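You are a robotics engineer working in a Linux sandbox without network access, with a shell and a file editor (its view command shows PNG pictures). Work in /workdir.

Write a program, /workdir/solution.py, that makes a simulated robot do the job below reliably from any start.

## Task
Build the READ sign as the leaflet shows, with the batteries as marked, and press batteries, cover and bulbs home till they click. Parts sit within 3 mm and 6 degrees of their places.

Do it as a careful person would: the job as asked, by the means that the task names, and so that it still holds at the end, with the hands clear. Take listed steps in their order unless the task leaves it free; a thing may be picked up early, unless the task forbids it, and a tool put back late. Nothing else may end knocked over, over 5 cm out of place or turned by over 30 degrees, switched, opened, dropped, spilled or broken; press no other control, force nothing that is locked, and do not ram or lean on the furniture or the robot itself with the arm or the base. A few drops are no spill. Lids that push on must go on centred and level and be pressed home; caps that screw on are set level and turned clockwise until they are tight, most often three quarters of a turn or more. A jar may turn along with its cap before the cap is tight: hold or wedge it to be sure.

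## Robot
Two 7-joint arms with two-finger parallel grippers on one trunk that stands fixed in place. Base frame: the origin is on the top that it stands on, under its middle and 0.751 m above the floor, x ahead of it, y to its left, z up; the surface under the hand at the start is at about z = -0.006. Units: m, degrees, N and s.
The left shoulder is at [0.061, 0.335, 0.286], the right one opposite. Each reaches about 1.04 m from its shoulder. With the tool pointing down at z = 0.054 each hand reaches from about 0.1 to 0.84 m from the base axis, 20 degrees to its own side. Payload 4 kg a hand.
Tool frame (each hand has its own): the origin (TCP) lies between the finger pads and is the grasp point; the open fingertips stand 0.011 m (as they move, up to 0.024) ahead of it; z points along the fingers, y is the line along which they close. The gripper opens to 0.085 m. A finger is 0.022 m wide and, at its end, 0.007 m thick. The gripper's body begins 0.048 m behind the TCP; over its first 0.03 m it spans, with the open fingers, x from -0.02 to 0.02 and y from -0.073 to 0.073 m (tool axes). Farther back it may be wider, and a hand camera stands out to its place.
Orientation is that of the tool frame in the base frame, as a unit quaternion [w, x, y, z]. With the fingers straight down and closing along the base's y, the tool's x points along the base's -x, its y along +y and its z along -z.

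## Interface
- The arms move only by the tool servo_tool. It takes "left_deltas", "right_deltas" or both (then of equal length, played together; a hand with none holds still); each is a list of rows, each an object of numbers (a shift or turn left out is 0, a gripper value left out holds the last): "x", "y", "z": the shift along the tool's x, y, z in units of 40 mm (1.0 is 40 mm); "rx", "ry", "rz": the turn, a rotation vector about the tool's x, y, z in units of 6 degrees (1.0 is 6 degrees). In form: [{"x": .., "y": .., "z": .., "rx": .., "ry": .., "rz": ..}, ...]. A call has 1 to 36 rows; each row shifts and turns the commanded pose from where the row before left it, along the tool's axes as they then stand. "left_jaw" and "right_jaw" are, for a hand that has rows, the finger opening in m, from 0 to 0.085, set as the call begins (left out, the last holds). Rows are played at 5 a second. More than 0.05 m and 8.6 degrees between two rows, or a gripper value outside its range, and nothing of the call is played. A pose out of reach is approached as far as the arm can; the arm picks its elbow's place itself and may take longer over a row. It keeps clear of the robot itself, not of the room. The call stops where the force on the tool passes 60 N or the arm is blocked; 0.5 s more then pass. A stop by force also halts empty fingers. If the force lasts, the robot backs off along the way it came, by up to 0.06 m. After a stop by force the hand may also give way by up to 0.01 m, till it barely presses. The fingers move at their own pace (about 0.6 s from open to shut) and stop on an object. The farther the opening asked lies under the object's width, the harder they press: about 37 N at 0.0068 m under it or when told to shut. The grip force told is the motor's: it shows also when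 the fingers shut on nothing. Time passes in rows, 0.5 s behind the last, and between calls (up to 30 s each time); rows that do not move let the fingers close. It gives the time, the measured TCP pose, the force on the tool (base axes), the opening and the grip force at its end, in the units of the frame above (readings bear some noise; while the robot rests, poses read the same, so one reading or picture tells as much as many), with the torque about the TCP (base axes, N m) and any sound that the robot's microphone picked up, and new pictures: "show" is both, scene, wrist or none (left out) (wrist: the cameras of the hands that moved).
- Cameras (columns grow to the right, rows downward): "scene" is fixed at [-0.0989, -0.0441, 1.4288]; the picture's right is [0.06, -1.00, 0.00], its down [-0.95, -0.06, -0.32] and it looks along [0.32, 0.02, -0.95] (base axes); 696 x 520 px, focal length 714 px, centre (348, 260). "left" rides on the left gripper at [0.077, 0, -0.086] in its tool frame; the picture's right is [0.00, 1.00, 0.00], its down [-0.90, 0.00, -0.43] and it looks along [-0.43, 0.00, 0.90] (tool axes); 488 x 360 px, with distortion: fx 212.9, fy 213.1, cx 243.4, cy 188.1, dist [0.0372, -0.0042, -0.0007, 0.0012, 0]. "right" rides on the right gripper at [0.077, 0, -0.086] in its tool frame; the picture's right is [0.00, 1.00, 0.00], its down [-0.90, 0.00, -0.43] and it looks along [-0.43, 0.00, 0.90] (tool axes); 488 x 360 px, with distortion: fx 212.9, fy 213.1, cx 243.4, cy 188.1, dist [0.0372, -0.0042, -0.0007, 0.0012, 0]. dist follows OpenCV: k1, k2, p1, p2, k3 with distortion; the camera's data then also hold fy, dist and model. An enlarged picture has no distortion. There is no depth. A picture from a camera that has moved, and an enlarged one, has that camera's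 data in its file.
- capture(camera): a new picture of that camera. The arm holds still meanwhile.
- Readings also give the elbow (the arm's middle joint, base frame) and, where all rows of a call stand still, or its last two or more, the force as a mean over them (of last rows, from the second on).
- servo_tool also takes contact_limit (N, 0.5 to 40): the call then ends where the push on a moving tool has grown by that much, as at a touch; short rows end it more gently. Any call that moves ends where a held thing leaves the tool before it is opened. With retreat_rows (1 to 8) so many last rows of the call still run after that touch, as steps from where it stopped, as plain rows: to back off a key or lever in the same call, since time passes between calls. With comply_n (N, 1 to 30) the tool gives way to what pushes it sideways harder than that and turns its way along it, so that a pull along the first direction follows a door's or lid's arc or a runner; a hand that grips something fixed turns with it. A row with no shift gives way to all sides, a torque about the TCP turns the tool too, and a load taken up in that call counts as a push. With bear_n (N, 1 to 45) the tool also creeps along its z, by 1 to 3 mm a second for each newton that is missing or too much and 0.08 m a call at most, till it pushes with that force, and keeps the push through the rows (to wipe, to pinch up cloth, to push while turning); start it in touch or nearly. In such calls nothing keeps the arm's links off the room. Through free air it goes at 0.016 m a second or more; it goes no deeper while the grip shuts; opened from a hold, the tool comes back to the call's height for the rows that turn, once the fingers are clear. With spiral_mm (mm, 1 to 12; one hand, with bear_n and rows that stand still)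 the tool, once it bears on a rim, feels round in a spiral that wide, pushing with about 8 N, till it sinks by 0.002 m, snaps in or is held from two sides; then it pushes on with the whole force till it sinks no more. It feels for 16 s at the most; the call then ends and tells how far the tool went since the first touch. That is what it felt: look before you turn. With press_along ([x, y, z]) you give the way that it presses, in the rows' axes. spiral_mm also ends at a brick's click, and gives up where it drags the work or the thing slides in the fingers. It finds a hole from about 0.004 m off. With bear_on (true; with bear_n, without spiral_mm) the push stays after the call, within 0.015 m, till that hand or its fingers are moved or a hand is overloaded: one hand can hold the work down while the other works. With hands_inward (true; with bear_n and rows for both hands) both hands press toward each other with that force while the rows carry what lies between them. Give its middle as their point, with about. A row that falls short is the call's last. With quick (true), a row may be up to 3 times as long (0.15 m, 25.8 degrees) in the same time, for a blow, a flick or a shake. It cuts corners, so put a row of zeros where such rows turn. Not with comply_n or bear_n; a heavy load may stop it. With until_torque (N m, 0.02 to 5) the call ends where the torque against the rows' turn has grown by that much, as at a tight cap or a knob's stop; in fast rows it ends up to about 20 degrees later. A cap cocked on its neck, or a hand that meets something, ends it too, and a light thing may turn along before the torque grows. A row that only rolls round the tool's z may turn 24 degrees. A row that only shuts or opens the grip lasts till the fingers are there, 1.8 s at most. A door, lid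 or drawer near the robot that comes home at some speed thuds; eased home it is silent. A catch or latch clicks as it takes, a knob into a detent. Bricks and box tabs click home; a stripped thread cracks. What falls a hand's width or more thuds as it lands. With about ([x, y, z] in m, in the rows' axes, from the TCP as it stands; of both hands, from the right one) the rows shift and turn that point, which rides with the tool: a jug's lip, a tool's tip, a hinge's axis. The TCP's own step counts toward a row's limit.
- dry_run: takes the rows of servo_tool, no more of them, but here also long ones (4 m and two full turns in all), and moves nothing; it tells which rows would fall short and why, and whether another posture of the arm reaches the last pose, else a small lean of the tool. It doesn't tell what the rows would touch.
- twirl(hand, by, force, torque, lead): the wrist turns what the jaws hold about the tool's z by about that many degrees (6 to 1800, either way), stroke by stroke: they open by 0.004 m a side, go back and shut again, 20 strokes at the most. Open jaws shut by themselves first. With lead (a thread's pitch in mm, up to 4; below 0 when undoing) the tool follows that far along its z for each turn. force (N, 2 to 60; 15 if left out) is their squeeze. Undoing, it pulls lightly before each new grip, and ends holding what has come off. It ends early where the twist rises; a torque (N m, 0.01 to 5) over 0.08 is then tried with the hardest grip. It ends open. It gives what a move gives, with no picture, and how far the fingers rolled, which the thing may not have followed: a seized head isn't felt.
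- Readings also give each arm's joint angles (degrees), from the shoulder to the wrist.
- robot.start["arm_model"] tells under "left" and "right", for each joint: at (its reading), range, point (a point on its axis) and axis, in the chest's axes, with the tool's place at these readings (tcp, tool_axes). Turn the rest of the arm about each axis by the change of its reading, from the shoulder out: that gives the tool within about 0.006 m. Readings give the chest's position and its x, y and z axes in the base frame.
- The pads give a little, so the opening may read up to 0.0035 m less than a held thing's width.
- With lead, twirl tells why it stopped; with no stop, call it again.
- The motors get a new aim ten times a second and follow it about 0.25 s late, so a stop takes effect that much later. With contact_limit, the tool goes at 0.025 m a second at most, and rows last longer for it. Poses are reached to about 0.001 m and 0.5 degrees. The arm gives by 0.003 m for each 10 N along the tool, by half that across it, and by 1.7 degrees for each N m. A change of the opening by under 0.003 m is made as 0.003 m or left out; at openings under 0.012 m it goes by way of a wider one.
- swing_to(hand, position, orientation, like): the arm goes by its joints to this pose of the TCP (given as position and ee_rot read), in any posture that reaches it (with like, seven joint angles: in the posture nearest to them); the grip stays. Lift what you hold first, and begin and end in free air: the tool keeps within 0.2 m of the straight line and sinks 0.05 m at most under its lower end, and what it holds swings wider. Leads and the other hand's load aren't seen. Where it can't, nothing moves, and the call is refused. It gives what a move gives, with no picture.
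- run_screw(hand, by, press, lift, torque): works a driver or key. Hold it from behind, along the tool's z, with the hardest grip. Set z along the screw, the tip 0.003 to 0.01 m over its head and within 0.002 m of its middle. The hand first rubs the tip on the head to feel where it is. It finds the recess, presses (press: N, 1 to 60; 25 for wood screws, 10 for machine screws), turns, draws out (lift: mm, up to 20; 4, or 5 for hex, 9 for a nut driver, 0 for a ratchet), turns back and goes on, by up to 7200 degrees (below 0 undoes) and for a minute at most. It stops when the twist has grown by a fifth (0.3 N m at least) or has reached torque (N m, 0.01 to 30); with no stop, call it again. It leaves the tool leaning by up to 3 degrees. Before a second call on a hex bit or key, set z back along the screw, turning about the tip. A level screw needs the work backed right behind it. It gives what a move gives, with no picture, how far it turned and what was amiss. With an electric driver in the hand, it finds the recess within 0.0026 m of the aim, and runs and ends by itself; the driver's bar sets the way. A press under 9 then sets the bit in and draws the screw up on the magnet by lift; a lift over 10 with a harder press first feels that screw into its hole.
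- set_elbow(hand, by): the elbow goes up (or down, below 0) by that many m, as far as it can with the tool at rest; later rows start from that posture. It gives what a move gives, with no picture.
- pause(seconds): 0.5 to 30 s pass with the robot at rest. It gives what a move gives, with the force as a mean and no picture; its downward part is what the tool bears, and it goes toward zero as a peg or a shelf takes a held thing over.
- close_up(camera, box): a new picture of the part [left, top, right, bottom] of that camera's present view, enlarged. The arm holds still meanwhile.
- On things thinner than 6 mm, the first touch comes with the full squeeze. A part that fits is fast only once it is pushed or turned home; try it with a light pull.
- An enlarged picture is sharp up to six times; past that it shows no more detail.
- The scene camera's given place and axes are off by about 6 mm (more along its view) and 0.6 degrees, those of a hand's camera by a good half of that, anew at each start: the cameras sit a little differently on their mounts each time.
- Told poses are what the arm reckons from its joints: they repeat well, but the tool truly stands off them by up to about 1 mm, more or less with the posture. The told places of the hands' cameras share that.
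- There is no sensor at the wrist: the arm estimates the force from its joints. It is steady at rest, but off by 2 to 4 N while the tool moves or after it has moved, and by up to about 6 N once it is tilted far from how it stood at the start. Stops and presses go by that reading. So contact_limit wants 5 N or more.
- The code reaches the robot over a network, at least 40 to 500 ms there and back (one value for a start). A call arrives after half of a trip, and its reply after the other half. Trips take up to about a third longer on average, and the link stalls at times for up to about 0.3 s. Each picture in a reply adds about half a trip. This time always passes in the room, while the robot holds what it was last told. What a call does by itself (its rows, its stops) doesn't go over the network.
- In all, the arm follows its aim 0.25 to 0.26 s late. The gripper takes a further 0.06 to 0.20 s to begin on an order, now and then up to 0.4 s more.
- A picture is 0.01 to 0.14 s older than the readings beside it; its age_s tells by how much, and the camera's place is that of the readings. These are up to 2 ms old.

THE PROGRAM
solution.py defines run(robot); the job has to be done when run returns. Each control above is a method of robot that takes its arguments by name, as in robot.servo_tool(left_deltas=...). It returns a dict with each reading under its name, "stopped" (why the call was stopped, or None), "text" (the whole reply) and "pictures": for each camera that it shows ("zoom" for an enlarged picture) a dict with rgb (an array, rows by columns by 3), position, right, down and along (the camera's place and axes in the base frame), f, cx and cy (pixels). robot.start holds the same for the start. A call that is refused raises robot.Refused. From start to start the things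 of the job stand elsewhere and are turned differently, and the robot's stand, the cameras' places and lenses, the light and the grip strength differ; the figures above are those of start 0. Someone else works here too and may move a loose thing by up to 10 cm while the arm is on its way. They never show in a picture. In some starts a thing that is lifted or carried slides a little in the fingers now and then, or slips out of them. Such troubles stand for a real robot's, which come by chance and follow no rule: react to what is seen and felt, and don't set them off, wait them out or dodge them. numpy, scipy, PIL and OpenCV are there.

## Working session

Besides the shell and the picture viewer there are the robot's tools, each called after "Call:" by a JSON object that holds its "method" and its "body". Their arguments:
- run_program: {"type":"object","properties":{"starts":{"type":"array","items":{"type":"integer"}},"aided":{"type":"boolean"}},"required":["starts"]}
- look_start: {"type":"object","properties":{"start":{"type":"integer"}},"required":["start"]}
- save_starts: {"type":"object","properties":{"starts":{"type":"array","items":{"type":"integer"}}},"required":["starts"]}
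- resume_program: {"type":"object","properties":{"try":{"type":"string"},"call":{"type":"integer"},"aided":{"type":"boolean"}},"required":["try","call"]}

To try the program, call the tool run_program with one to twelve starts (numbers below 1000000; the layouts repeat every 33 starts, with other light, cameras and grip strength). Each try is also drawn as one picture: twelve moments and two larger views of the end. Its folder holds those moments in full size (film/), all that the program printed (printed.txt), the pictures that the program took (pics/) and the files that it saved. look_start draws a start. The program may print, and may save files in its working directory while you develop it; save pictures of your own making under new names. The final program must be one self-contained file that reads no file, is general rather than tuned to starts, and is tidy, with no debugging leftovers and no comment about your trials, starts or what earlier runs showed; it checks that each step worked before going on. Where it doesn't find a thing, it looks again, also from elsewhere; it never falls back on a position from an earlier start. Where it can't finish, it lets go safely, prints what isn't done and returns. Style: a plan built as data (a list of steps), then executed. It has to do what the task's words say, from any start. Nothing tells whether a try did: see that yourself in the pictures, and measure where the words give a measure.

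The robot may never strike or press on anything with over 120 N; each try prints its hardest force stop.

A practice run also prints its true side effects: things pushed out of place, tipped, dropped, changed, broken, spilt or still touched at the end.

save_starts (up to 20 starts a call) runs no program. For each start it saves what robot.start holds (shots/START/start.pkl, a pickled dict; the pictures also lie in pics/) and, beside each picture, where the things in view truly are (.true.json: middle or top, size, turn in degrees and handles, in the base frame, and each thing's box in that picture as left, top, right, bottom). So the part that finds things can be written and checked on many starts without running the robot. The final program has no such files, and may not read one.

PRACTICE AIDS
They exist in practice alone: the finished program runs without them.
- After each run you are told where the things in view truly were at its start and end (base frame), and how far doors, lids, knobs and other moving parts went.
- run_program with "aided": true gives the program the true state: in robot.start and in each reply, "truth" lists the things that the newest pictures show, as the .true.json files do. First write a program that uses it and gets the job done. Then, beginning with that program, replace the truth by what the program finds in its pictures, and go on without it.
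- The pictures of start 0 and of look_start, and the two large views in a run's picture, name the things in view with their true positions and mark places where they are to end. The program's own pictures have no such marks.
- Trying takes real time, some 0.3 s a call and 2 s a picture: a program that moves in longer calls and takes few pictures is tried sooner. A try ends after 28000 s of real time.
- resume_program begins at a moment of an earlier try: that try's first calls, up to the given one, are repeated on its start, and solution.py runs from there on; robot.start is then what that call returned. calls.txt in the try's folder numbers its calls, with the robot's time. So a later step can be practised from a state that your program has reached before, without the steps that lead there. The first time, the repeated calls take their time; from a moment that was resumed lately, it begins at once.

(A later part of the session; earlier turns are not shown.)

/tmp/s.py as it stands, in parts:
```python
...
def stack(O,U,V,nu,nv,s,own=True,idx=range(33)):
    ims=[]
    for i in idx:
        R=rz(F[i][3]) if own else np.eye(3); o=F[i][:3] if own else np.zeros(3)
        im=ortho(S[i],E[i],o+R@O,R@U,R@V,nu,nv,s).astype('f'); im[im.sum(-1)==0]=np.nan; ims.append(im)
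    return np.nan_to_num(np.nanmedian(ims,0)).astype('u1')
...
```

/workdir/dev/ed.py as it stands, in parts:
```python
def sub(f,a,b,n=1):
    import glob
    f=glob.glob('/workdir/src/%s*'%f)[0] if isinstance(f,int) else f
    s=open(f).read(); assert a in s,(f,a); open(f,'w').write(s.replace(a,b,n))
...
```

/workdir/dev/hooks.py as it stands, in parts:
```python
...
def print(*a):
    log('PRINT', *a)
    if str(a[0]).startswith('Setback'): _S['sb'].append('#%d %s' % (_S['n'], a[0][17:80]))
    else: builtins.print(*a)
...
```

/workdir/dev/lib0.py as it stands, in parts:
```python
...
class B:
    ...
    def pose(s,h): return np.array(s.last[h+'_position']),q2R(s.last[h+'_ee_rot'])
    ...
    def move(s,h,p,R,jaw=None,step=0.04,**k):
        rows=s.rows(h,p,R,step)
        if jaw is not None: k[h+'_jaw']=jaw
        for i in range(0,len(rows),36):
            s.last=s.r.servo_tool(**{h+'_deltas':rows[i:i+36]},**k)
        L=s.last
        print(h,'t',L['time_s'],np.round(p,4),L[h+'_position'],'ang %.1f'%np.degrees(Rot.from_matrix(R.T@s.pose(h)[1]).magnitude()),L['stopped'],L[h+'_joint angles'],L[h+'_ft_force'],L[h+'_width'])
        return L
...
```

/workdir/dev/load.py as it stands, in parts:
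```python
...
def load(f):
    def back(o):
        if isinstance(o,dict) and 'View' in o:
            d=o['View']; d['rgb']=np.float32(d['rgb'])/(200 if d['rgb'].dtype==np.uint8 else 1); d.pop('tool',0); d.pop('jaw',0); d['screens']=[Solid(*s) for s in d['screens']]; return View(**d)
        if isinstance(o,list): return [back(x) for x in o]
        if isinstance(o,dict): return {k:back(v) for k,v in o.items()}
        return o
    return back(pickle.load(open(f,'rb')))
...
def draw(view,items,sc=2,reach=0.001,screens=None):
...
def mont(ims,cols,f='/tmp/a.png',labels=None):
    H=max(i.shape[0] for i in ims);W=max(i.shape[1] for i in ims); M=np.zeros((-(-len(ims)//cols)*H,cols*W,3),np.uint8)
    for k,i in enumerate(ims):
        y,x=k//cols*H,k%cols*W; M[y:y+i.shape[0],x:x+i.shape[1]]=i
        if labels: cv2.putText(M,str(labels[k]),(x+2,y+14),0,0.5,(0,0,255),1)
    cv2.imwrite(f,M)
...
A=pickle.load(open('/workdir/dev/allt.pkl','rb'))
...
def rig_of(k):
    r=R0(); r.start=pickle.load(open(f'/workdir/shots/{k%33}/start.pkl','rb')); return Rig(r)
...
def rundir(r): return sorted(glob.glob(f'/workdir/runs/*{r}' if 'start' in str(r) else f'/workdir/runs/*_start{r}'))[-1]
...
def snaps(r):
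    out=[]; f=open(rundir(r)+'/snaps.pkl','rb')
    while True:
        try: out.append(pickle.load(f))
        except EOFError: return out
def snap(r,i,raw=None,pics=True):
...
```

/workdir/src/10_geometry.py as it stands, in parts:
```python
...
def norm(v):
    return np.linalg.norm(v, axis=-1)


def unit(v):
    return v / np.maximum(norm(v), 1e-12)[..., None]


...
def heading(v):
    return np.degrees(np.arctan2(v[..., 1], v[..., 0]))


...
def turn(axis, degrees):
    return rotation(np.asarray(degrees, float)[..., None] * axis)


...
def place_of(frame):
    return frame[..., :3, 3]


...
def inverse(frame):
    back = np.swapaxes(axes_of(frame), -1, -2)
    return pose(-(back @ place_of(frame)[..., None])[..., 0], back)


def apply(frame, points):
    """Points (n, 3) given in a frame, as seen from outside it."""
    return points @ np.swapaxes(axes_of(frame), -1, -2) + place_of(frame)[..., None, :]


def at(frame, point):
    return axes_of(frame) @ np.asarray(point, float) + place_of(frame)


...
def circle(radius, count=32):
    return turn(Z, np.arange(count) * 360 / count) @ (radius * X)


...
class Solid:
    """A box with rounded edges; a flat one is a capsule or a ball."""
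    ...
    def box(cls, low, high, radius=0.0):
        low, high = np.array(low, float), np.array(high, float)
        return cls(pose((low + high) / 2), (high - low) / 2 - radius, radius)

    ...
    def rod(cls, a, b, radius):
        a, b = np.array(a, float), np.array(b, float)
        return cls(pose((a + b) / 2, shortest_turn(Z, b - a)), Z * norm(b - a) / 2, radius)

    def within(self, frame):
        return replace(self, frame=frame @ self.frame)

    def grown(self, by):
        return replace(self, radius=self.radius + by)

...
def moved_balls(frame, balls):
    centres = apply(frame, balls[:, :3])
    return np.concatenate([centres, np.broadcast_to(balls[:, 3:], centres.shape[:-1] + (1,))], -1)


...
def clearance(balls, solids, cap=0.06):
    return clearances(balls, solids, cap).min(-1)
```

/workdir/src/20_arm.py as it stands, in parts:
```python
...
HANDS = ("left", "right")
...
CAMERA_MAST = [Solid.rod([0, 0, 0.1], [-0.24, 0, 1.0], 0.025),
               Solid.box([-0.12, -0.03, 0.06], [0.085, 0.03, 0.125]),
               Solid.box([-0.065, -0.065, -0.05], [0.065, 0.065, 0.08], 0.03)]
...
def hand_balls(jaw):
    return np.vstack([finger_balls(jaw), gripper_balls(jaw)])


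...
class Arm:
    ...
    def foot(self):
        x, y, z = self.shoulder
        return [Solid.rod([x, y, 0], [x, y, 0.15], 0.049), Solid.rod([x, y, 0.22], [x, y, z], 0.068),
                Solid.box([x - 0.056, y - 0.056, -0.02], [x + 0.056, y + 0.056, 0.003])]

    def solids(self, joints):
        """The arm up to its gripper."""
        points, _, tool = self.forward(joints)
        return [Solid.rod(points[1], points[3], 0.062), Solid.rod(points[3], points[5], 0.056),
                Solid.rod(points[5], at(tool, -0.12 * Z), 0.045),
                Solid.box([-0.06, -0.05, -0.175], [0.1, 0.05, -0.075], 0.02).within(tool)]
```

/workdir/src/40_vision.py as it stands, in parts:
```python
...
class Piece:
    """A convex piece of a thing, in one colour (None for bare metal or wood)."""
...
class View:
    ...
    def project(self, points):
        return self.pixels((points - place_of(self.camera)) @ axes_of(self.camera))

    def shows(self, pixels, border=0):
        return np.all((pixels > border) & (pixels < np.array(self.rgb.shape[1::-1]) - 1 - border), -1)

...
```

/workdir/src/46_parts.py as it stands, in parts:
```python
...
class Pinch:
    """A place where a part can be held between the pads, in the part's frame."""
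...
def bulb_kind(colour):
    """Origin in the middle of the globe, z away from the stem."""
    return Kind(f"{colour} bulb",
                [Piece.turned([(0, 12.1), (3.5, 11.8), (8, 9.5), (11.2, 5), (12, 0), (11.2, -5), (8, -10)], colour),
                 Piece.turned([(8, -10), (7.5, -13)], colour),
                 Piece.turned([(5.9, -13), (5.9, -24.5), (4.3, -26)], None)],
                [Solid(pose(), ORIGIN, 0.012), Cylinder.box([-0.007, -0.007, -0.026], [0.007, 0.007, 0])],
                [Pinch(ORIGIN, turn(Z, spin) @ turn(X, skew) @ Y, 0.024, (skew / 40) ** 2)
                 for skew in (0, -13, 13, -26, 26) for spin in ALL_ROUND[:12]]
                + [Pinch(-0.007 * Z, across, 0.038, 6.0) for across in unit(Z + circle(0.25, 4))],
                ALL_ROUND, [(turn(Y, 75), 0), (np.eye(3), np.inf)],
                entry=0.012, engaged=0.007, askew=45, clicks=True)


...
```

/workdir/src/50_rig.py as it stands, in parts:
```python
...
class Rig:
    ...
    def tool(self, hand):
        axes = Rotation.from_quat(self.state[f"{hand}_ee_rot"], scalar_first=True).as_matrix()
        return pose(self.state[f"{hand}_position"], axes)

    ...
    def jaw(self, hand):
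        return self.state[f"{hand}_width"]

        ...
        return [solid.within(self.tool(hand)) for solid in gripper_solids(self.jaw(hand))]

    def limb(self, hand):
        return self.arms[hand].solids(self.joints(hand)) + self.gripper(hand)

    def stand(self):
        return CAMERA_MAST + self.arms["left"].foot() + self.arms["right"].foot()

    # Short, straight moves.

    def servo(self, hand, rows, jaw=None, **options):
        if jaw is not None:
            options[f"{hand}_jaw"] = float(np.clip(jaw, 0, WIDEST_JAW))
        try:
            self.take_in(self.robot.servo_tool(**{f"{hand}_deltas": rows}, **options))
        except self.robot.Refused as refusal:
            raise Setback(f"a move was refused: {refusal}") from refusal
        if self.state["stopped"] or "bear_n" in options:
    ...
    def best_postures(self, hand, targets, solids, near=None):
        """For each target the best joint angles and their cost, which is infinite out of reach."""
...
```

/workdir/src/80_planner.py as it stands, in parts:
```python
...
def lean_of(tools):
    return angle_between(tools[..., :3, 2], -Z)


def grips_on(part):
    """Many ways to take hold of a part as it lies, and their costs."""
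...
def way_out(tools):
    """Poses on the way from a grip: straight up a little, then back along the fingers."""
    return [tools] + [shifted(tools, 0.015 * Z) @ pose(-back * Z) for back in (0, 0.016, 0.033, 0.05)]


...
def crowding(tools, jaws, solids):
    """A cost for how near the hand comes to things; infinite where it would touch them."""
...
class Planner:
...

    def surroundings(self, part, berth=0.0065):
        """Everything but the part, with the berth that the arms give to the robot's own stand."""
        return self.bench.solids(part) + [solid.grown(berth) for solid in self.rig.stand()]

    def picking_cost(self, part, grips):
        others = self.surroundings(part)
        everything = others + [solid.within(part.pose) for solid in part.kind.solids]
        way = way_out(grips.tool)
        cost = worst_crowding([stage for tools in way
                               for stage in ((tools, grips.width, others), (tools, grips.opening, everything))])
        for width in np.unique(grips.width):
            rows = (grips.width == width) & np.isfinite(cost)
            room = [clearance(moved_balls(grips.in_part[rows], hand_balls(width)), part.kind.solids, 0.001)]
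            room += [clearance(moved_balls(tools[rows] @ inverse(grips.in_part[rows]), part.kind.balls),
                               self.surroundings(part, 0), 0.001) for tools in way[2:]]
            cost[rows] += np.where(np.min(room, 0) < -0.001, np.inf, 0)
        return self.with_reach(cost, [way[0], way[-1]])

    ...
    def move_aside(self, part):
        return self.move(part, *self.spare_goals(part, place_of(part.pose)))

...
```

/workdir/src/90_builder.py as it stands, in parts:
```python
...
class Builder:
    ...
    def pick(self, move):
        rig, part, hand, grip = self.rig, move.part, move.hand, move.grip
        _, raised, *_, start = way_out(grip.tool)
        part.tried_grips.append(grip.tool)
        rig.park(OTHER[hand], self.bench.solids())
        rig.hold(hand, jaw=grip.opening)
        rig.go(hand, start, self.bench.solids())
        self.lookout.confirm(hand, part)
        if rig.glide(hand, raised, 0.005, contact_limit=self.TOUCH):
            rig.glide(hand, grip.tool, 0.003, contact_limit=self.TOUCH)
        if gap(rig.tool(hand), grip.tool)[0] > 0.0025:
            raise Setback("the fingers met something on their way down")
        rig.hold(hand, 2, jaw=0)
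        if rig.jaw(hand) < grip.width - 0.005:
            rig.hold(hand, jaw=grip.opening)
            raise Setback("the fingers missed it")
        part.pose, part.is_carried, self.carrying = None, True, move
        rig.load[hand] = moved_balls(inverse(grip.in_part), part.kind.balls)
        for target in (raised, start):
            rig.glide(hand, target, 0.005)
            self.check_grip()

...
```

Call:
{"method": "run_program", "body": {"starts": [46]}}

```text
start 46: the program ran to its end; ended at 354 s after 84 calls; force stops 0; side effects: none; picture: runs/020_start46/film.png
truly, at the start (base frame, m): teal letter middle [0.336, -0.334, 0.046], turned -96.0 degrees; yellow letter middle [0.325, -0.434, 0.046], turned -96.0 degrees; purple letter middle [0.232, -0.323, 0.046], turned -96.0 degrees; pink letter middle [0.221, -0.423, 0.046], turned -96.0 degrees; rechargeable battery middle [0.441, 0.096, 0.006], turned -9.0 degrees; rechargeable battery middle [0.422, -0.3, 0.006], turned 177.0 degrees; battery cover middle [0.439, -0.141, 0.009], turned -160.0 degrees; pink bulb middle [0.411, 0.212, 0.009], turned -147.0 degrees; pink bulb middle [0.139, 0.075, 0.001], turned 31.0 degrees; yellow bulb middle [0.239, 0.297, 0.009], turned 71.0 degrees; yellow bulb middle [0.444, 0.294, 0.009], turned -15.0 degrees; teal bulb middle [0.21, 0.175, 0.008], turned 139.0 degrees; teal bulb middle [0.484, 0.156, 0.009], turned -81.0 degrees; purple bulb middle [0.397, 0.338, 0.008], turned 97.0 degrees; purple bulb middle [0.415, 0.14, 0.009], turned 172.0 degrees; wing nut middle [0.549, -0.071, 0.133], turned -96.0 degrees
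truly, at the end (base frame, m): teal letter middle [0.336, -0.334, 0.046], turned -96.0 degrees; yellow letter middle [0.325, -0.434, 0.046], turned -96.0 degrees; purple letter middle [0.232, -0.323, 0.046], turned -96.0 degrees; pink letter middle [0.221, -0.423, 0.046], turned -96.0 degrees; rechargeable battery middle [0.441, 0.096, 0.006], turned -9.0 degrees; rechargeable battery middle [0.422, -0.3, 0.006], turned 177.0 degrees; battery cover middle [0.439, -0.141, 0.009], turned -160.0 degrees; pink bulb middle [0.411, 0.212, 0.009], turned -147.0 degrees; pink bulb middle [0.139, 0.075, 0.001], turned 31.0 degrees; yellow bulb middle [0.239, 0.297, 0.009], turned 70.0 degrees; yellow bulb middle [0.444, 0.294, 0.009], turned -15.0 degrees; teal bulb middle [0.21, 0.175, 0.008], turned 139.0 degrees; teal bulb middle [0.484, 0.156, 0.009], turned -81.0 degrees; purple bulb middle [0.397, 0.338, 0.008], turned 97.0 degrees; purple bulb middle [0.415, 0.14, 0.009], turned 172.0 degrees; purple t-shirt middle [0.344, 0.484, 0.03], its own corners (two of the hem, then the upper outer ends) [[0.348, 0.382, -0.007], [0.333, 0.49, -0.007], [0.474, 0.387, 0.003], [0.284, 0.415, -0.008]], the middle of its top edge [0.395, 0.584, -0.004], 14% lying open
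-1 lean 39 jaw 36 short 15.6 [['11.1', '60.0', '24.3'], ['27.4', '50.9', '59.7']] None
-21 lean 64 jaw 36 short 7.0 [['7.0', '60.0', '12.8'], ['35.5', '60.0', '42.4']] None
-10 lean 36 jaw 0 short 2.7 [['0.9', '60.0', '6.4'], ['18.0', '46.6', '42.4']] None
-25 lean 67 jaw 36 short 9.6 [['8.2', '60.0', '17.9'], ['38.6', '60.0', '54.1']] None
24 lean 43 jaw 36 short 1.6 [['16.7', '60.0', '0.8'], ['30.4', '31.4', '36.2']] None
-28 lean 56 jaw 0 short 14.5 [['15.0', '60.0', '14.8'], ['41.9', '60.0', '48.9']] stopped in row 29 (left hand): the force on the tool changed
10 lean 66 jaw 36 short 14.3 [['9.9', '60.0', '22.4'], ['38.7', '60.0', '49.7']] None
5 lean 45 jaw 50 short 12.8 [['9.9', '60.0', '42.6'], ['23.5', '50.8', '60.0']] None
10 lean 48 jaw 50 short 13.7 [['9.6', '60.0', '39.1'], ['25.6', '54.4', '60.0']] None
25 lean 38 jaw 50 short 1.9 [['2.4', '60.0', '2.6'], ['20.9', '53.8', '39.1']] None
-29 lean 65 jaw 36 short 15.8 [['11.5', '60.0', '18.8'], ['41.9', '60.0', '53.7']] stopped in row 27 (left hand): the force on the tool changed
-69 lean 38 jaw 0 short 1.5 [['8.9', '60.0', '1.8'], ['17.7', '58.7', '34.0']] None
-21 lean 68 jaw 0 short 44.5 [['32.0', '60.0', '44.9'], ['60.0', '60.0', '60.0']] stopped in row 12 (left hand): the force on the tool changed
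18 lean 45 jaw 0 short 1.5 [['1.6', '60.0', '4.1'], ['23.1', '60.0', '40.2']] None
18 lean 60 jaw 50 short 14.9 [['10.1', '60.0', '28.1'], ['36.2', '60.0', '57.9']] None
27 lean 49 jaw 50 short 1.4 [['4.2', '60.0', '0.6'], ['28.9', '33.4', '36.8']] None
-12 lean 50 jaw 36 short 12.0 [['8.9', '60.0', '32.5'], ['26.7', '56.2', '60.0']] None
17 lean 43 jaw 50 short 12.6 [['10.5', '60.0', '42.5'], ['23.7', '50.3', '60.0']] None
29 lean 59 jaw 50 short 1.5 [['2.7', '60.0', '2.1'], ['31.8', '60.0', '38.4']] None
0 lean 59 jaw 50 short 12.1 [['9.0', '60.0', '33.9'], ['33.8', '60.0', '60.0']] None
```

```bash
cd /workdir && cat dev/ed.py && cat > /tmp/e.py <<'E'
exec(open('/workdir/dev/ed.py').read())
sub(20,'''    def solids(self, joints):''','''    def berth(self):
        """The space round the foot that the robot keeps its hands out of."""
        x, y, z = self.shoulder
        return [Solid.rod([x, y, 0.035], [x, y, 0.15], 0.057), Solid.rod([x, y, 0.22], [x, y, z], 0.074)]

    def solids(self, joints):''')
sub(80,'''    def surroundings(self, part, berth=0.0065):
        """Everything but the part, with the berth that the arms give to the robot's own stand."""
        return self.bench.solids(part) + [solid.grown(berth) for solid in self.rig.stand()]
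''','''    def surroundings(self, part):
        """What a hand has to keep clear of, but for this part."""
        return self.bench.solids(part) + self.rig.stand() + self.rig.berth()
''')
sub(80,'''self.surroundings(part, 0), 0.001) for tools in way[2:]]''','''self.bench.solids(part) + self.rig.stand(), 0.001) for tools in way[2:]]''')
sub(50,'''    # Short, straight moves.
''','''    def berth(self):
        return [solid.grown(0.0065) for solid in CAMERA_MAST] + self.arms["left"].berth() + self.arms["right"].berth()

    # Short, straight moves.
''')
sub(46,'''    """Origin in the middle of the globe, z away from the stem."""
''','''    """Origin in the middle of the globe, z away from the stem."""
    def over_the_stem(across):
        beyond_globe = 0.026 * across[2] + 0.007 * norm(across[:2]) - 0.012
        return Pinch(-across * beyond_globe / 2, across, 0.024 + beyond_globe, 12.0)

''')
sub(46,'''[Pinch(-0.007 * Z, across, 0.038, 6.0) for across in unit(Z + circle(0.25, 4))]''','''[over_the_stem(turn(Y, 15) @ turn(X, skew) @ Z) for skew in range(-52, 53, 13)]''')
sub(90,'''rig.jaw(hand) < grip.width - 0.005''','''rig.jaw(hand) < grip.width / 2''')
E
python3 /tmp/e.py; grep -n "move S\|drag S" runs/018_start37/log.txt | grep "None" | head -40 | cut -c1-120
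```

```text
def sub(f,a,b,n=1):
    import glob
    f=glob.glob('/workdir/src/%s*'%f)[0] if isinstance(f,int) else f
    s=open(f).read(); assert a in s,(f,a); open(f,'w').write(s.replace(a,b,n))
def between(f,a,b,new):
    import glob
    f=glob.glob('/workdir/src/%s*'%f)[0]
    s=open(f).read(); i=s.index(a); j=s.index(b,i+1) if b else len(s); open(f,'w').write(s[:i]+new+s[j:])
91: move S13 <battery [418.3  37.6   4.8] z[  89 -152]> . . -> None 6s
493: move S98 <yellow bulb [158.6 251.8   9.4] z[ 75 153]> . . -> None 3s
612: move S124 <teal bulb [405.1 212.6   9.3] z[76 25]> . . -> None 5s
687: move S139 <teal bulb [126.  280.5   2.4] z[ 76 129]> . . -> None 1s
689:  move S140 <teal bulb [126.  280.5   2.4] z[ 76 129]> . . -> None 4s
690:  move S141 <teal bulb [126.  280.5   2.4] z[ 76 129]> . . -> None 1s
691:  move S142 <teal bulb [126.  280.5   2.4] z[ 76 129]> . . -> None 4s
692:  move S143 <teal bulb [126.  280.5   2.4] z[ 76 129]> . . -> None 4s
713: move S149 <teal bulb [130.  282.2   2.4] z[ 75 124]> . . -> None 1s
715:  move S150 <teal bulb [130.  282.2   2.4] z[ 75 124]> . . -> None 4s
716:  move S151 <teal bulb [130.  282.2   2.4] z[ 75 124]> . . -> None 1s
717:  move S152 <teal bulb [130.  282.2   2.4] z[ 75 124]> . . -> None 4s
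718:  move S153 <teal bulb [130.  282.2   2.4] z[ 75 124]> . . -> None 4s
739: move S159 <teal bulb [136.6 285.9   2.4] z[ 75 111]> . . -> None 1s
741:  move S160 <teal bulb [136.6 285.9   2.4] z[ 75 111]> . . -> None 4s
742:  move S161 <teal bulb [136.6 285.9   2.4] z[ 75 111]> . . -> None 1s
743:  move S162 <teal bulb [136.6 285.9   2.4] z[ 75 111]> . . -> None 4s
744:  move S163 <teal bulb [136.6 285.9   2.4] z[ 75 111]> . . -> None 4s
765: move S169 <teal bulb [138.4 286.9   2.4] z[ 75 106]> . . -> None 1s
767:  move S170 <teal bulb [138.4 286.9   2.4] z[ 75 106]> . . -> None 4s
768:  move S171 <teal bulb [138.4 286.9   2.4] z[ 75 106]> . . -> None 1s
769:  move S172 <teal bulb [138.4 286.9   2.4] z[ 75 106]> . . -> None 4s
770:  move S173 <teal bulb [138.4 286.9   2.4] z[ 75 106]> . . -> None 4s
882: move S195 <teal bulb [137.2 287.8   2.4] z[ 75 108]> . . -> None 2s
884:  move S196 <teal bulb [137.2 287.8   2.4] z[ 75 108]> . . -> None 4s
885:  move S197 <teal bulb [137.2 287.8   2.4] z[ 75 108]> . . -> None 2s
886:  move S198 <teal bulb [137.2 287.8   2.4] z[ 75 108]> . . -> None 4s
887:  move S199 <teal bulb [137.2 287.8   2.4] z[ 75 108]> . . -> None 4s
909: move S205 <teal bulb [137.3 287.8   2.4] z[ 75 108]> . . -> None 2s
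911:  move S206 <teal bulb [137.3 287.8   2.4] z[ 75 108]> . . -> None 4s
912:  move S207 <teal bulb [137.3 287.8   2.4] z[ 75 108]> . . -> None 2s
913:  move S208 <teal bulb [137.3 287.8   2.4] z[ 75 108]> . . -> None 4s
914:  move S209 <teal bulb [137.3 287.8   2.4] z[ 75 108]> . . -> None 4s
935: move S215 <teal bulb [137.3 287.8   2.4] z[ 74 109]> . . -> None 2s
937:  move S216 <teal bulb [137.3 287.8   2.4] z[ 74 109]> . . -> None 4s
938:  move S217 <teal bulb [137.3 287.8   2.4] z[ 74 109]> . . -> None 2s
939:  move S218 <teal bulb [137.3 287.8   2.4] z[ 74 109]> . . -> None 4s
940:  move S219 <teal bulb [137.3 287.8   2.4] z[ 74 109]> . . -> None 5s
961: move S225 <teal bulb [137.4 288.1   2.4] z[ 75 109]> . . -> None 2s
963:  move S226 <teal bulb [137.4 288.1   2.4] z[ 75 109]> . . -> None 5s
```

```bash
cd /workdir && cat > /tmp/p.py <<'E'
exec(open('/workdir/dev/load.py').read())
for r,ii in (('018_start47',(109,119,199)),('018_start37',(139,149,159,169,195,225))):
  S=snaps(r)
  for i in ii:
    n,pl,a=snap(r,i,S[i],pics=False); p=a[0]; t=time.time()
    m=pl.move(*a); m2=pl.move_aside(p)
    f=lambda m: m and '%s lean %d w%.0f+%.0f c%.0f'%(m.hand,lean_of(m.grip.tool),m.grip.width*1e3,(m.grip.opening-m.grip.width)*1e3,m.cost)
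    print(r,i,place_of(p.pose)*1e3,place_of(inverse(pl.bench.frame)@p.pose)*1e3,f(m),f(m2),'%.0fs'%(time.time()-t))
E
OMP_NUM_THREADS=1 python3 /tmp/p.py
```

```text
018_start47 109 [132.43 356.12   7.33] [-140.4   439.71    5.11] None right lean 30 w39+12 c25 7s
018_start47 119 [128.33 357.84   7.33] [-144.54  441.37    5.11] None None 7s
018_start47 199 [125.98 355.1    7.3 ] [-146.84  438.6     5.08] None None 8s
018_start37 139 [125.95 280.5    2.35] [-118.94  401.82    5.05] None right lean 21 w24+12 c9 3s
018_start37 149 [130.   282.18   2.41] [-114.79  403.24    5.11] None left lean 40 w24+12 c10 3s
018_start37 159 [136.64 285.87   2.41] [-107.93  406.51    5.11] None left lean 50 w24+4 c18 6s
018_start37 169 [138.41 286.91   2.41] [-106.1   407.43    5.11] None left lean 50 w24+8 c16 5s
018_start37 195 [137.21 287.81   2.41] [-107.24  408.41    5.11] None left lean 50 w24+4 c18 6s
018_start37 225 [137.38 288.06   2.41] [-107.06  408.65    5.11] None left lean 50 w24+4 c18 6s
```

```bash
cd /workdir && cat > /tmp/p.py <<'E'
exec(open('/workdir/dev/load.py').read())
r='018_start47'; S=snaps(r)
for i in (119,199):
    n,pl,a=snap(r,i,S[i],pics=False); p=a[0]
    g,c=grips_on(p); print(len(c),np.isfinite(c).sum())
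    groups=dict(bench=pl.bench.solids(p),stand=pl.rig.stand(),berth=pl.rig.berth(),part=[s.within(p.pose) for s in p.kind.solids])
    res={}
    for nm,so in groups.items():
      for w,T in enumerate(way_out(g.tool)):
        res[nm,w]=np.isfinite(crowding(T,g.opening,so))&(np.isfinite(crowding(T,g.width,so)) if nm!='part' else True)
    print({k:int(v.sum()) for k,v in res.items()})
    ok=np.all(list(res.values()),0); print('all',ok.sum())
    for nm in groups: print(nm,np.all([v for k,v in res.items() if k[0]!=nm],0).sum())
    for w in range(5): print(w,np.all([v for k,v in res.items() if k[1]<=w],0).sum())
    if ok.any():
        pc=pl.picking_cost(p,g[ok]); print(np.isfinite(pc).sum(1)); print(lean_of(g.tool[ok]),heading(g.tool[ok][:,:3,2]))
E
OMP_NUM_THREADS=1 python3 /tmp/p.py
```

```text
107100 107100
{('bench', 0): 11896, ('bench', 1): 54394, ('bench', 2): 62212, ('bench', 3): 66817, ('bench', 4): 69995, ('stand', 0): 7415, ('stand', 1): 19087, ('stand', 2): 39255, ('stand', 3): 46132, ('stand', 4): 51095, ('berth', 0): 14584, ('berth', 1): 9340, ('berth', 2): 26655, ('berth', 3): 39615, ('berth', 4): 45388, ('part', 0): 99580, ('part', 1): 60484, ('part', 2): 101216, ('part', 3): 106920, ('part', 4): 107100}
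all 9
bench 1163
stand 9
berth 75
part 9
0 33
1 9
2 9
3 9
4 9
[0 0]
[30. 30. 30. 30. 30. 30. 30. 30. 30.] [-174.84 -174.84 -174.84 -174.84 -174.84 -174.84 -174.84 -174.84 -174.84]
107100 106821
{('bench', 0): 11921, ('bench', 1): 55155, ('bench', 2): 62936, ('bench', 3): 67399, ('bench', 4): 70556, ('stand', 0): 3517, ('stand', 1): 11643, ('stand', 2): 34351, ('stand', 3): 43970, ('stand', 4): 49604, ('berth', 0): 9909, ('berth', 1): 5382, ('berth', 2): 20587, ('berth', 3): 36209, ('berth', 4): 43666, ('part', 0): 99452, ('part', 1): 60268, ('part', 2): 101108, ('part', 3): 106908, ('part', 4): 107100}
all 9
bench 554
stand 9
berth 61
part 9
0 18
1 9
2 9
3 9
4 9
[0 0]
[30.01 30.01 30.01 30.01 30.01 30.01 30.01 30.01 30.01] [-173.16 -173.16 -173.16 -173.16 -173.16 -173.16 -173.16 -173.16 -173.16]
```

```bash
cd /workdir && cat >> /tmp/p.py <<'E'
    gg=g[ok]; way=way_out(gg.tool)
    print(gg.width,gg.opening, gg.tool[:,2,0])
    print([pl.rig.best_postures(h,way[k],pl.bench.solids())[1] for h in HANDS for k in (0,-1)])
    print([clearance(moved_balls(T @ inverse(gg.in_part), p.kind.balls),pl.bench.solids(p)+pl.rig.stand(),0.001)*1e3 for T in way[2:]])
    print(clearance(moved_balls(gg.in_part, hand_balls(gg.width[0])), p.kind.solids, 0.001)*1e3)
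    print(np.int32(1e3*(place_of(gg.tool)-place_of(p.pose))))
E
OMP_NUM_THREADS=1 python3 /tmp/p.py | tail -14
```

```text
[30.01 30.01 30.01 30.01 30.01 30.01 30.01 30.01 30.01] [-173.16 -173.16 -173.16 -173.16 -173.16 -173.16 -173.16 -173.16 -173.16]
[0.04 0.04 0.04 0.04 0.04 0.04 0.04 0.04 0.04] [0.05 0.05 0.05 0.05 0.05 0.05 0.04 0.04 0.04] [-0.5 -0.5 -0.5 -0.5 -0.5 -0.5 -0.5 -0.5 -0.5]
[array([inf, inf, inf, inf, inf, inf, inf, inf, inf]), array([0.59, 0.63, 0.5 , 0.59, 0.63, 0.5 , 0.59, 0.63, 0.5 ]), array([inf, inf, inf, inf, inf, inf, inf, inf, inf]), array([inf, inf, inf, inf, inf, inf, inf, inf, inf])]
[array([1., 1., 1., 1., 1., 1., 1., 1., 1.]), array([1., 1., 1., 1., 1., 1., 1., 1., 1.]), array([1., 1., 1., 1., 1., 1., 1., 1., 1.])]
[0.17 0.2  0.17 0.17 0.2  0.17 0.17 0.2  0.17]
[[10 -5 16]
 [ 9 -5 15]
 [13 -5 15]
 [10 -5 16]
 [ 9 -5 15]
 [13 -5 15]
 [10 -5 16]
 [ 9 -5 15]
 [13 -5 15]]
```

```bash
cd /workdir && cat > /tmp/p2.py <<'E'
exec(open('/workdir/dev/load.py').read())
ims=[]
for k in (14,4,7,16,0,1,2,3,5,6,8,9):
    f=glob.glob(f'shots/{k}/pics/*scene.png')[0]; im=cv2.imread(f)[120:440,0:260]; ims.append(cv2.resize(im,None,fx=1.5,fy=1.5))
mont(ims,4)
E
python3 /tmp/p2.py; ls runs/018_start47/film | head -20
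```

```text
00_0s.png
01_70s.png
02_128s.png
03_254s.png
04_410s.png
05_567s.png
06_876s.png
07_1150s.png
08_1418s.png
09_1755s.png
10_2058s.png
11_2536s.png
```

View /tmp/a.png

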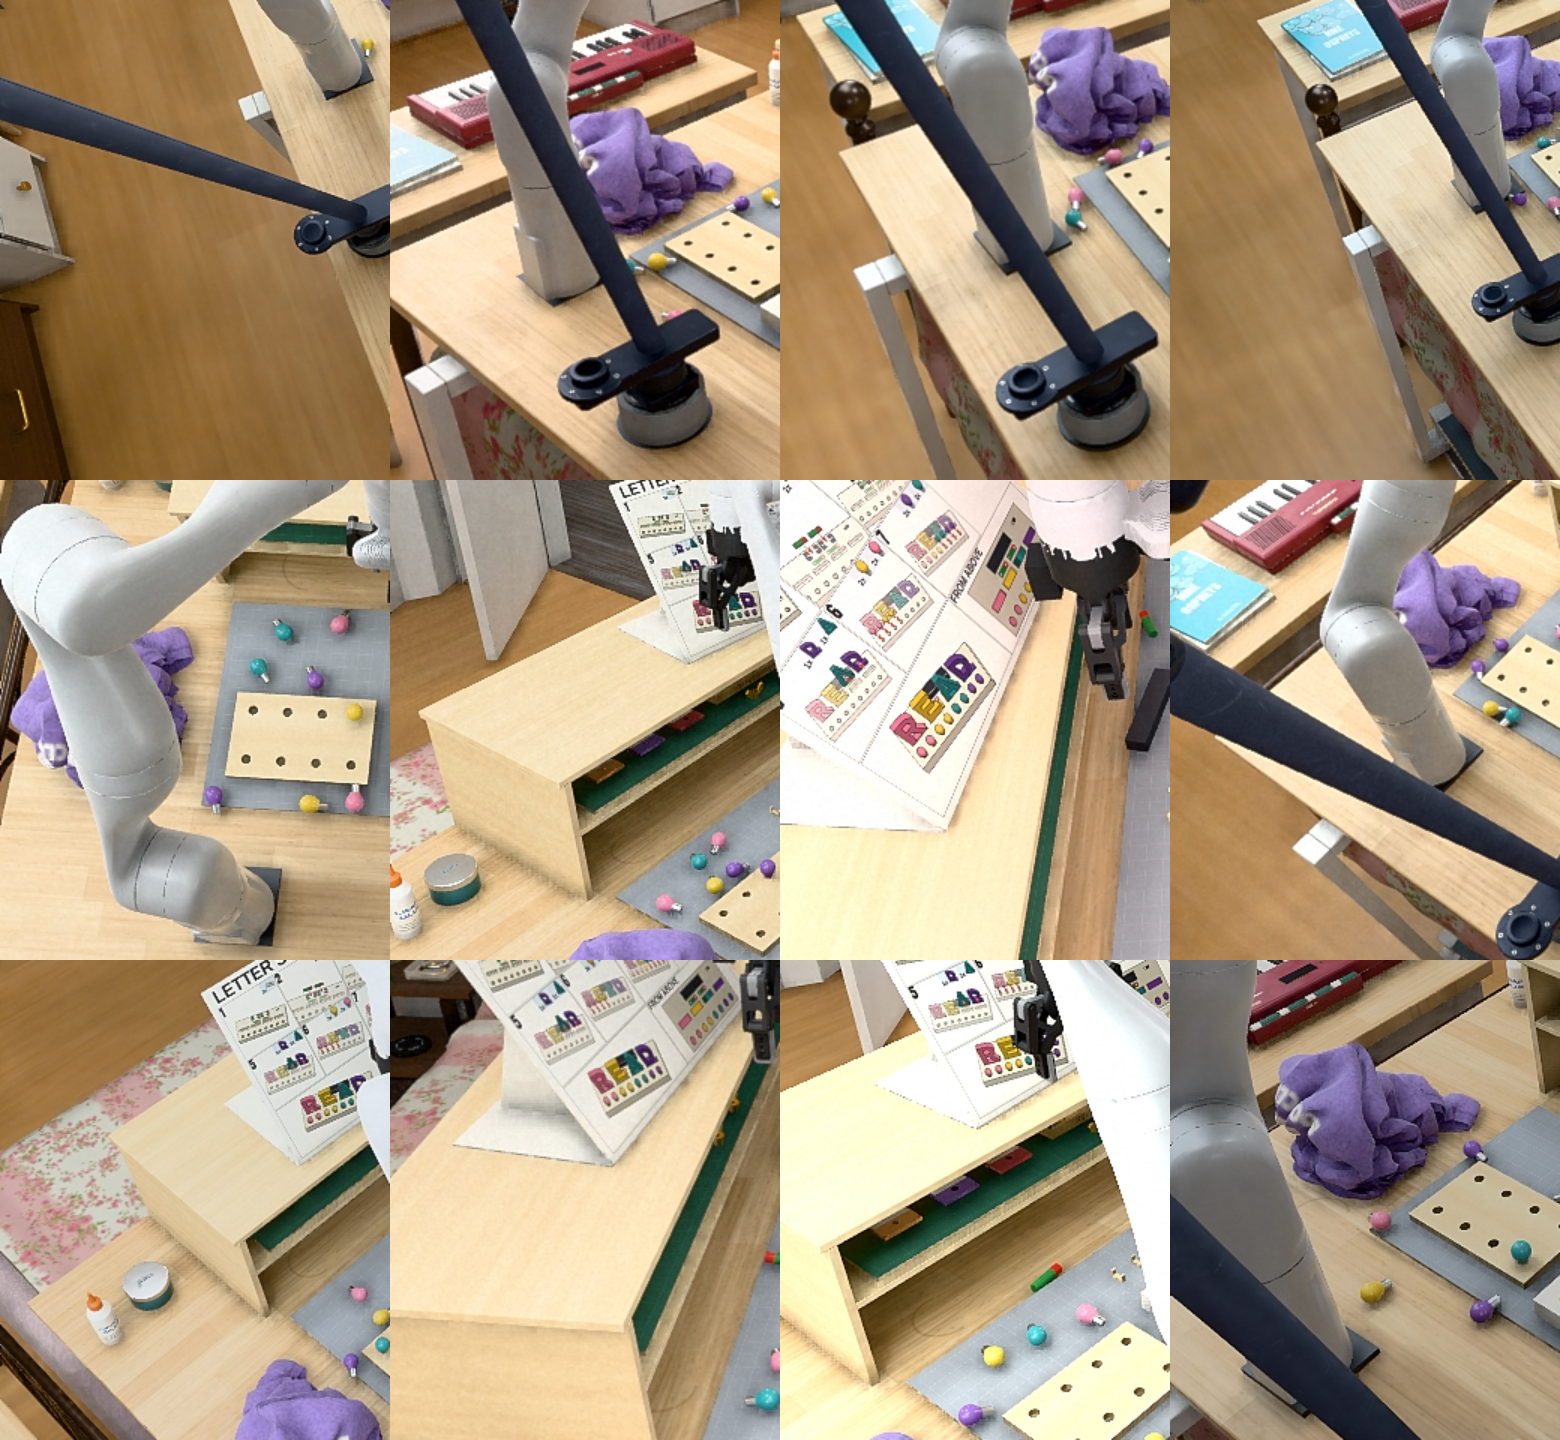

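View /workdir/runs/018_start47/film.png

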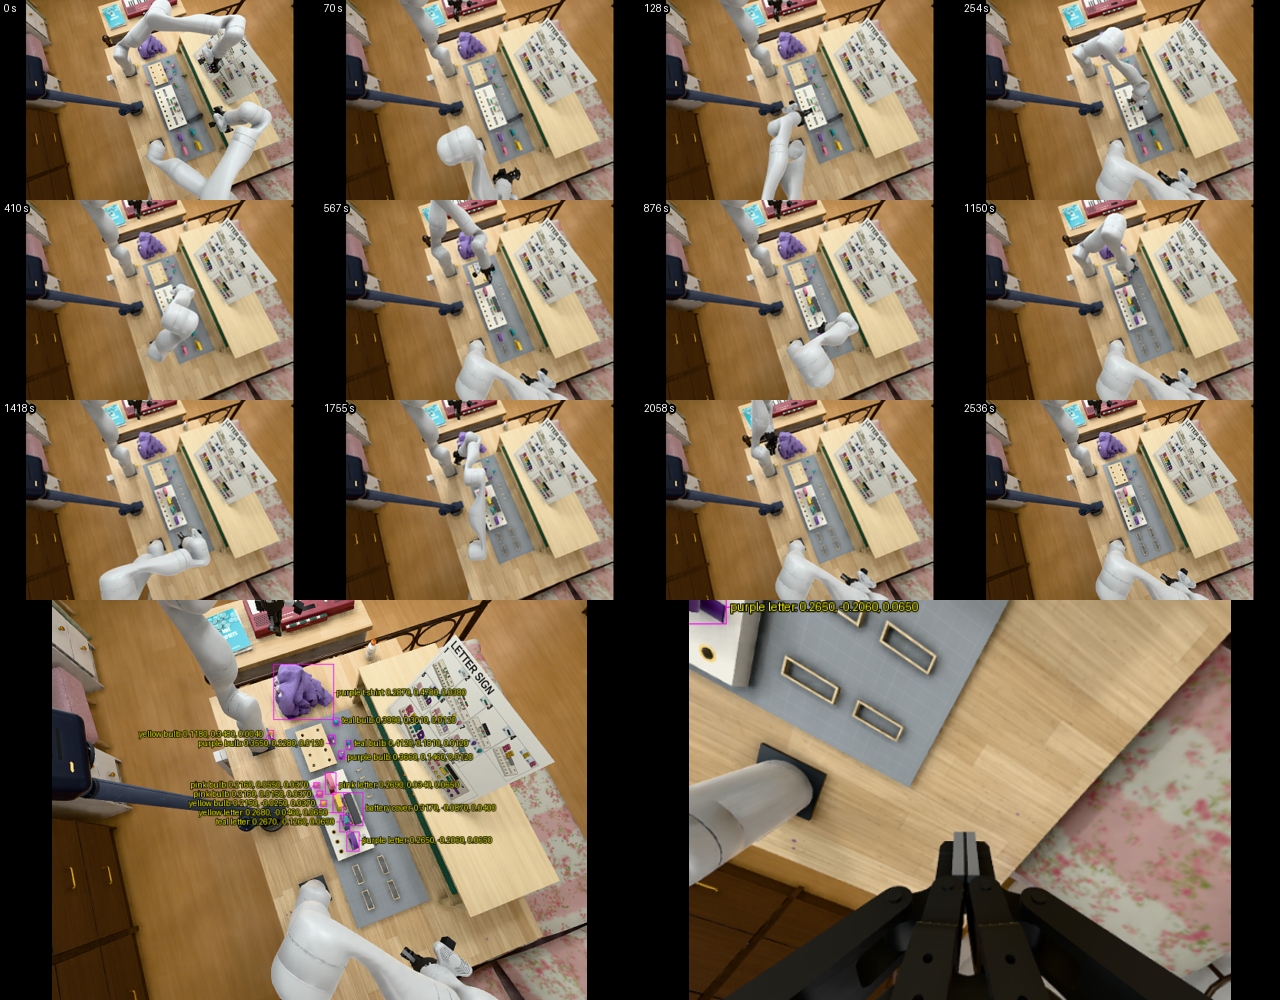

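```bash
cd /workdir && grep -n "measure.*yellow" runs/018_start47/log.txt | tail -8; cat > /tmp/p2.py <<'E'
exec(open('/workdir/dev/load.py').read())
r='018_start47'
i=int(re.findall(r'measure S(\d+) <yellow',open(rundir(r)+'/log.txt').read())[-1])
n,b,a=snap(r,i); p,views=a
rig=rig_of(47); pl=rig.arms['left'].foot()[2]
P=Piece.box(place_of(pl.frame)-pl.half*[1,1,0]+0.003*Z,place_of(pl.frame)+pl.half,'dark')
mont([draw(v,[([P],pose())],1,0) for v in views],3)
E
python3 /tmp/p2.py
```

```text
707:  measure S167 <yellow bulb [128.7 356.1   7.3] z[75 67]> . -> True 1s
734:  measure S177 <yellow bulb [124.2 357.1   7.3] z[74 73]> . -> True 2s
761:  measure S187 <yellow bulb [126.8 355.3   7.3] z[75 68]> . -> True 1s
788:  measure S197 <yellow bulb [126.  355.1   7.3] z[75 69]> . -> True 2s
815:  measure S207 <yellow bulb [125.1 354.9   7.3] z[74 70]> . -> True 2s
842:  measure S217 <yellow bulb [123.7 354.1   7.3] z[75 71]> . -> True 2s
867:  measure S227 <yellow bulb [123.5 354.    7.3] z[75 72]> . -> True 2s
892:  measure S237 <yellow bulb [118.4 354.4   7.3] z[75 81]> . -> True 2s
```

View /tmp/a.png

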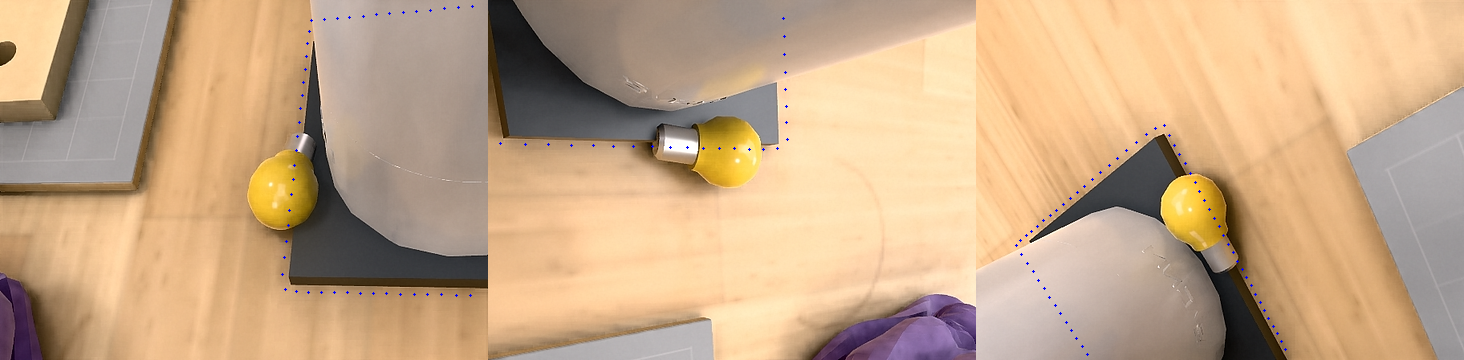

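```bash
cd /workdir && cat > /tmp/p2.py <<'E'
exec(open('/workdir/dev/load.py').read())
FR=pickle.load(open('/workdir/dev/frames.pkl','rb'))
for k in range(33):
    F=FR[k]; F=pose(F[:3],turn(Z,F[3]))
    for t in A[k]:
        if 'shirt' in t['name']: print(k,at(inverse(F),t['centre'])*1e3,t.get('size'))
ims=[]
for r in ('018_start47','018_start37','018_start46'):
    n,b,a=snap(r,1); views=a[0]
    S=snaps(r)
    for i in [int(x) for x in re.findall(r'track_sign S(\d+)',open(rundir(r)+'/log.txt').read())][:16]: views+=snap(r,i,S[i])[2][0]
    g=np.stack(np.meshgrid(np.arange(-.15,.25,.004),np.arange(.42,.8,.004),np.arange(0,.13,.004),indexing='ij'),-1); P=apply(b.frame,g.reshape(-1,3))
    out=np.zeros(len(P),int); seen=out.copy()
    for v in views:
        px=v.project(P); ok=v.shows(px)&(apply(inverse(v.camera),P)[:,2]>.03)
        if ok.sum()<100: continue
        c=v.rgb[np.clip(np.int32(px[:,1]),0,359),np.clip(np.int32(px[:,0]),0,487)]
        wood=((c[:,0]>c[:,2]*1.15)&(c[:,1]>c[:,2])&(c[:,0]>.4))
        out+=ok&wood; seen+=ok&(c[:,2]>1.2*c[:,1])
    occ=((out<1)&(seen>1)).reshape(g.shape[:3]); h=(occ*g[...,2]).max(2)
    print(r); print('    ',np.int32(g[0,::4,0,1]*1e3))
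    for i in range(8,h.shape[0]-8,4): print('%4d'%(g[i,0,0,0]*1e3),' '.join('%3d'%x for x in h[i,::4]*1e3))
E
OMP_NUM_THREADS=1 python3 /tmp/p2.py
```

```text
018_start47
     [420 436 452 468 484 500 516 532 548 564 580 596 612 628 644 660 676 692 708 724 740 756 772 788]
-117   0   0   0   0   0   0   0   0   0   0   0   0   0   0   0   0   0  60   0   0   0  36  32  32
-101   0   0   0   0   0   0   0   0   0   0   0   0   0   0   0   0   0   0   0   0   0   0   0   0
 -85   0   0   0   0   0   0   0   0   0  16   0   0   0   0   0   0   4   0   0   0   0   0   0   0
 -69   0   0   0   0   0  52  72  76  80  88  88 100  92  72  32  32  24  52  48  48  48  44  64  64
 -53   0   0   0   0  72  88 100 104 108 112 108 104 104  80 108 104 100 100  96  96  92  84  88  84
 -37   0   0   0  12  96 116 124 124 128 128 128 128 112 104 120 116 116 112 108 108 104 100 100  96
 -21   0   0   0  20 120 128 128 128 128 128 128 128 128 128 124 124 120 116 116 112 108 108 104 100
  -5   0   0   0   0 128 128 128 128 128 128 128 128 128 128 128 124 124 120 116 116 112 112 108 108
  10   0   0   0  12 124 128 128 128 128 128 128 128 128 128 124 124 120 120 116 116 112 112 108 108
  26   0   0   0  12 108 128 128 128 128 128 128 128 128 128 128 124 124 120 116 116 116 112 108 108
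  42   0   0   0   0 120 128 128 128 128 124 128 128 128 124 124 124 120 120 116 116 116 112 108 108
  58   0   0   0   0   0 120 124 128 128 120 116 120 120 120 116 116 116 112 112 108 108 108 104 104
  74   0   0   0   0   0 108 104  84  84  80  96  92 100  88  80  72  92  72  88  68  64  60  60  56
  90   0   0   0   0   0  32 104  88 100 124 124  72  72  88  84  72  80  60  52  52  56  48  52  48
 106   0   0   0   0  32  24  40  52  52  52  48  24  96  32  16  56  88  68  56  56  56  56  44  48
 122   0   0   0   0  28  28  20  24  24  40  36   0   0   0  56  24  72  68  64  60  60  56  52  52
 138   0   0   0   0  16  20  20   8   4   0   0   0   0   0   0   0  72  72  64  64  60  56  48  48
 154   0   0   0   0   0   8   4   0   0   0   0   0   0   0   0   0   0   0  68  64  68  56  52  48
 170   0   0   0   0   0   0   0   0   0   0   0   0   0   0   0   0   0   0   0  52  60  56  52  48
 186   0   0   0   0   0   0   0   0   0   0   0   0   0   0   0   0   0   0   0   0   0  56  52  44
 202   0   0   0   0   0   0   0   0   0   0   0   0   0   0   0   0  76   0   0   0   0   0   0  44
018_start37
     [420 436 452 468 484 500 516 532 548 564 580 596 612 628 644 660 676 692 708 724 740 756 772 788]
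-117   0   0   0   0   0   0   0   0   0   0   0   0   0   0   0   0   0   0   0   0   0   0   0   0
-101   0   0   0   0   0   0   0   0   0   0   0   0   0   0   0   0   0   0   0   0   0   0   0   0
 -85   0   0   0   0   0   0   0   0   0  32   0   0   0   0   0   0   0   0   0   0   0   0   0   0
 -69  88   0   0   0   0  40  64  80  80  88  88 100  92   0   0  16   8   4   0   0   0   0   0   0
 -53   0   0   0   0  72  88 100 104 108 116 112 108 108  80  76  84  48  76   0   0   0  60  40  36
 -37   0   0   0   0  96 116 128 128 128 128 128 128 116 108  96  84  88  80  76  64  64  56   0   0
 -21   0   0   0   4  80 120 128 128 128 128 128 128 128 128 116 116 112  72  80  48  68  68   0   0
  -5   0   0 128   0  64 112 128 128 128 128 128 128 128 128 128 124 120 116 108 104  84  80   0  60
  10   0   0 128   0  68  96 128 128 128 128 128 128 128 128 128 128 124 120 120 116 112 104  96  76
  26   0   0 128   4  48  76 128 128 128 128 128 128 128 128 128 124 124 120 120 116 116 108 104 100
  42   0   0 128   0  40 128 128 128 128 128 128 128 128 128 100  96 100 108 120 116 116 112 112 108
  58   0   0 104   0   0 116 128 128 124 124 116 120 112 100  88  80  84  92  96 104 116 112 112 108
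  74   0   0   0   0   0  84 112 108 100 104  92  96  92  84  68  96  84  88  88  88  92  96 108 108
  90   0   0   0   0   0  24  56  68  64  60  56 128 128  68  52  20  84  88  84  80  80  80  88  92
 106   4   0   0   0  20  28  36  48  56  52  52  32 104  36  20   0  72  76  80  84  80  76  76  76
 122   0   0   0   0  20  28  24  28  28  40  36   0   0   0   0   0  84  84  80  72  80  80  76  72
 138   0   0   0   0   4  20  20  16   8   0   0   0   0   0   0   0   0   0  76  72  68  72  76  68
 154   0   0   0   0   0   8   8   0   0   0   0   0   0   0   0  64   0   0   0  72  68  64  60  68
 170   0   0   0   0   0   0   0   0   0   0   0   0   0   0   0   0   0   0   0   0   0  64  60  52
 186   0   0   0   0   0   0   0   0   0   0   0   0   0   0   0   0   0   0   0   0   0   0   0  56
 202   0   0   0   0   0   0   0   0   0   0   0   0   0   0   0   0   0   0   0   0   0   0   0   0
018_start46
     [420 436 452 468 484 500 516 532 548 564 580 596 612 628 644 660 676 692 708 724 740 756 772 788]
-117   0   0   0   0   0   0   0   0   0   0   0   0   0   0   0   0   0   0   0  72  72  72  72  76
-101   0   0   0   0   0   0   0   0   0   0   0   0   0   0   0   0   0   0   0   0  80  88  92  88
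 -85   0   0   0   0   0   0   0  28   0  20   8   0   0   0   0  92  92  88  92   0  96 100 100 108
 -69   0   0   0   0   0  48  68  80  80  92  92 100  92  24  16 104 108 108 108 108 108 108 108 108
 -53   0   0   0   0  76  92 100 108 112 120 112 108 108  84  76 100 116 116 116 116 112 112 112 112
 -37   0   0   0   0 100 116 128 128 128 128 128 128 116 108 124 124 120 120 120 120 116 116 116 112
 -21   0   0   0   0 108 116 124 128 128 128 128 128 128 128 128 124 124 124 120 120 116 116 112 112
  -5   0   0   0   0 100 104 128 128 128 128 128 128 128 128 128 128 124 124 120 120 120 116 116 112
  10   0   0   0   0  88 128 128 128 128 128 128 128 128 128 128 128 128 128 124 120 120 116 116 112
  26   0   0   0   8  80 128 128 128 128 128 128 128 128 128 128 124 124 124 120 120 116 116 116 112
  42   0   0   0   0  68 128 128 128 128 128 128 128 128 128 124 124 124 120 124 120 120 116 116 116
  58   0   0   0   0   0 128 128 128 124 116 112 116 128 124 124 120 120 120 120 116 116 112 112 108
  74  28  16   0 120   0 112 120 128 116 100  80  60 128 108  72  92 104 100 112 112 112 112 112 108
  90   0   0   0   0   0  12 100  72  96  60  56  48 128  96  32  92  88  88  84  84  84  88  96  96
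 106   0   0   0   0  28  36  36  60  56  52  48  24   0   0  12   0  80  76  84  80  76  76  76  72
 122   0   0   0   0  16  28  24  20  28  40  32   0   0   0   0   0  80  76  68  64  76  76  72  72
 138   0   0   0   0   8  16  20  16   4   0   0   0   0   0   0   0   0   0   0  68  64  60  56  68
 154   0   0   0   0   0   4   4   0   0   0   0   0   0   0   0   0   0   0   0  68  64  56  56  52
 170   0   0   0   0   0   0   0   0   0   0   0   0   0   0   0   0   0   0   0  52  60   0  56  48
 186   0   0   0   0   0   0   0   0   0   0   0   0   0   0   0   0   0   0  56   0  48   0   0  12
 202   0   0   0   0   0   0   0   0   0   0   0   0   0   0   0   0   0   0   0   0   0   0   0   0
```

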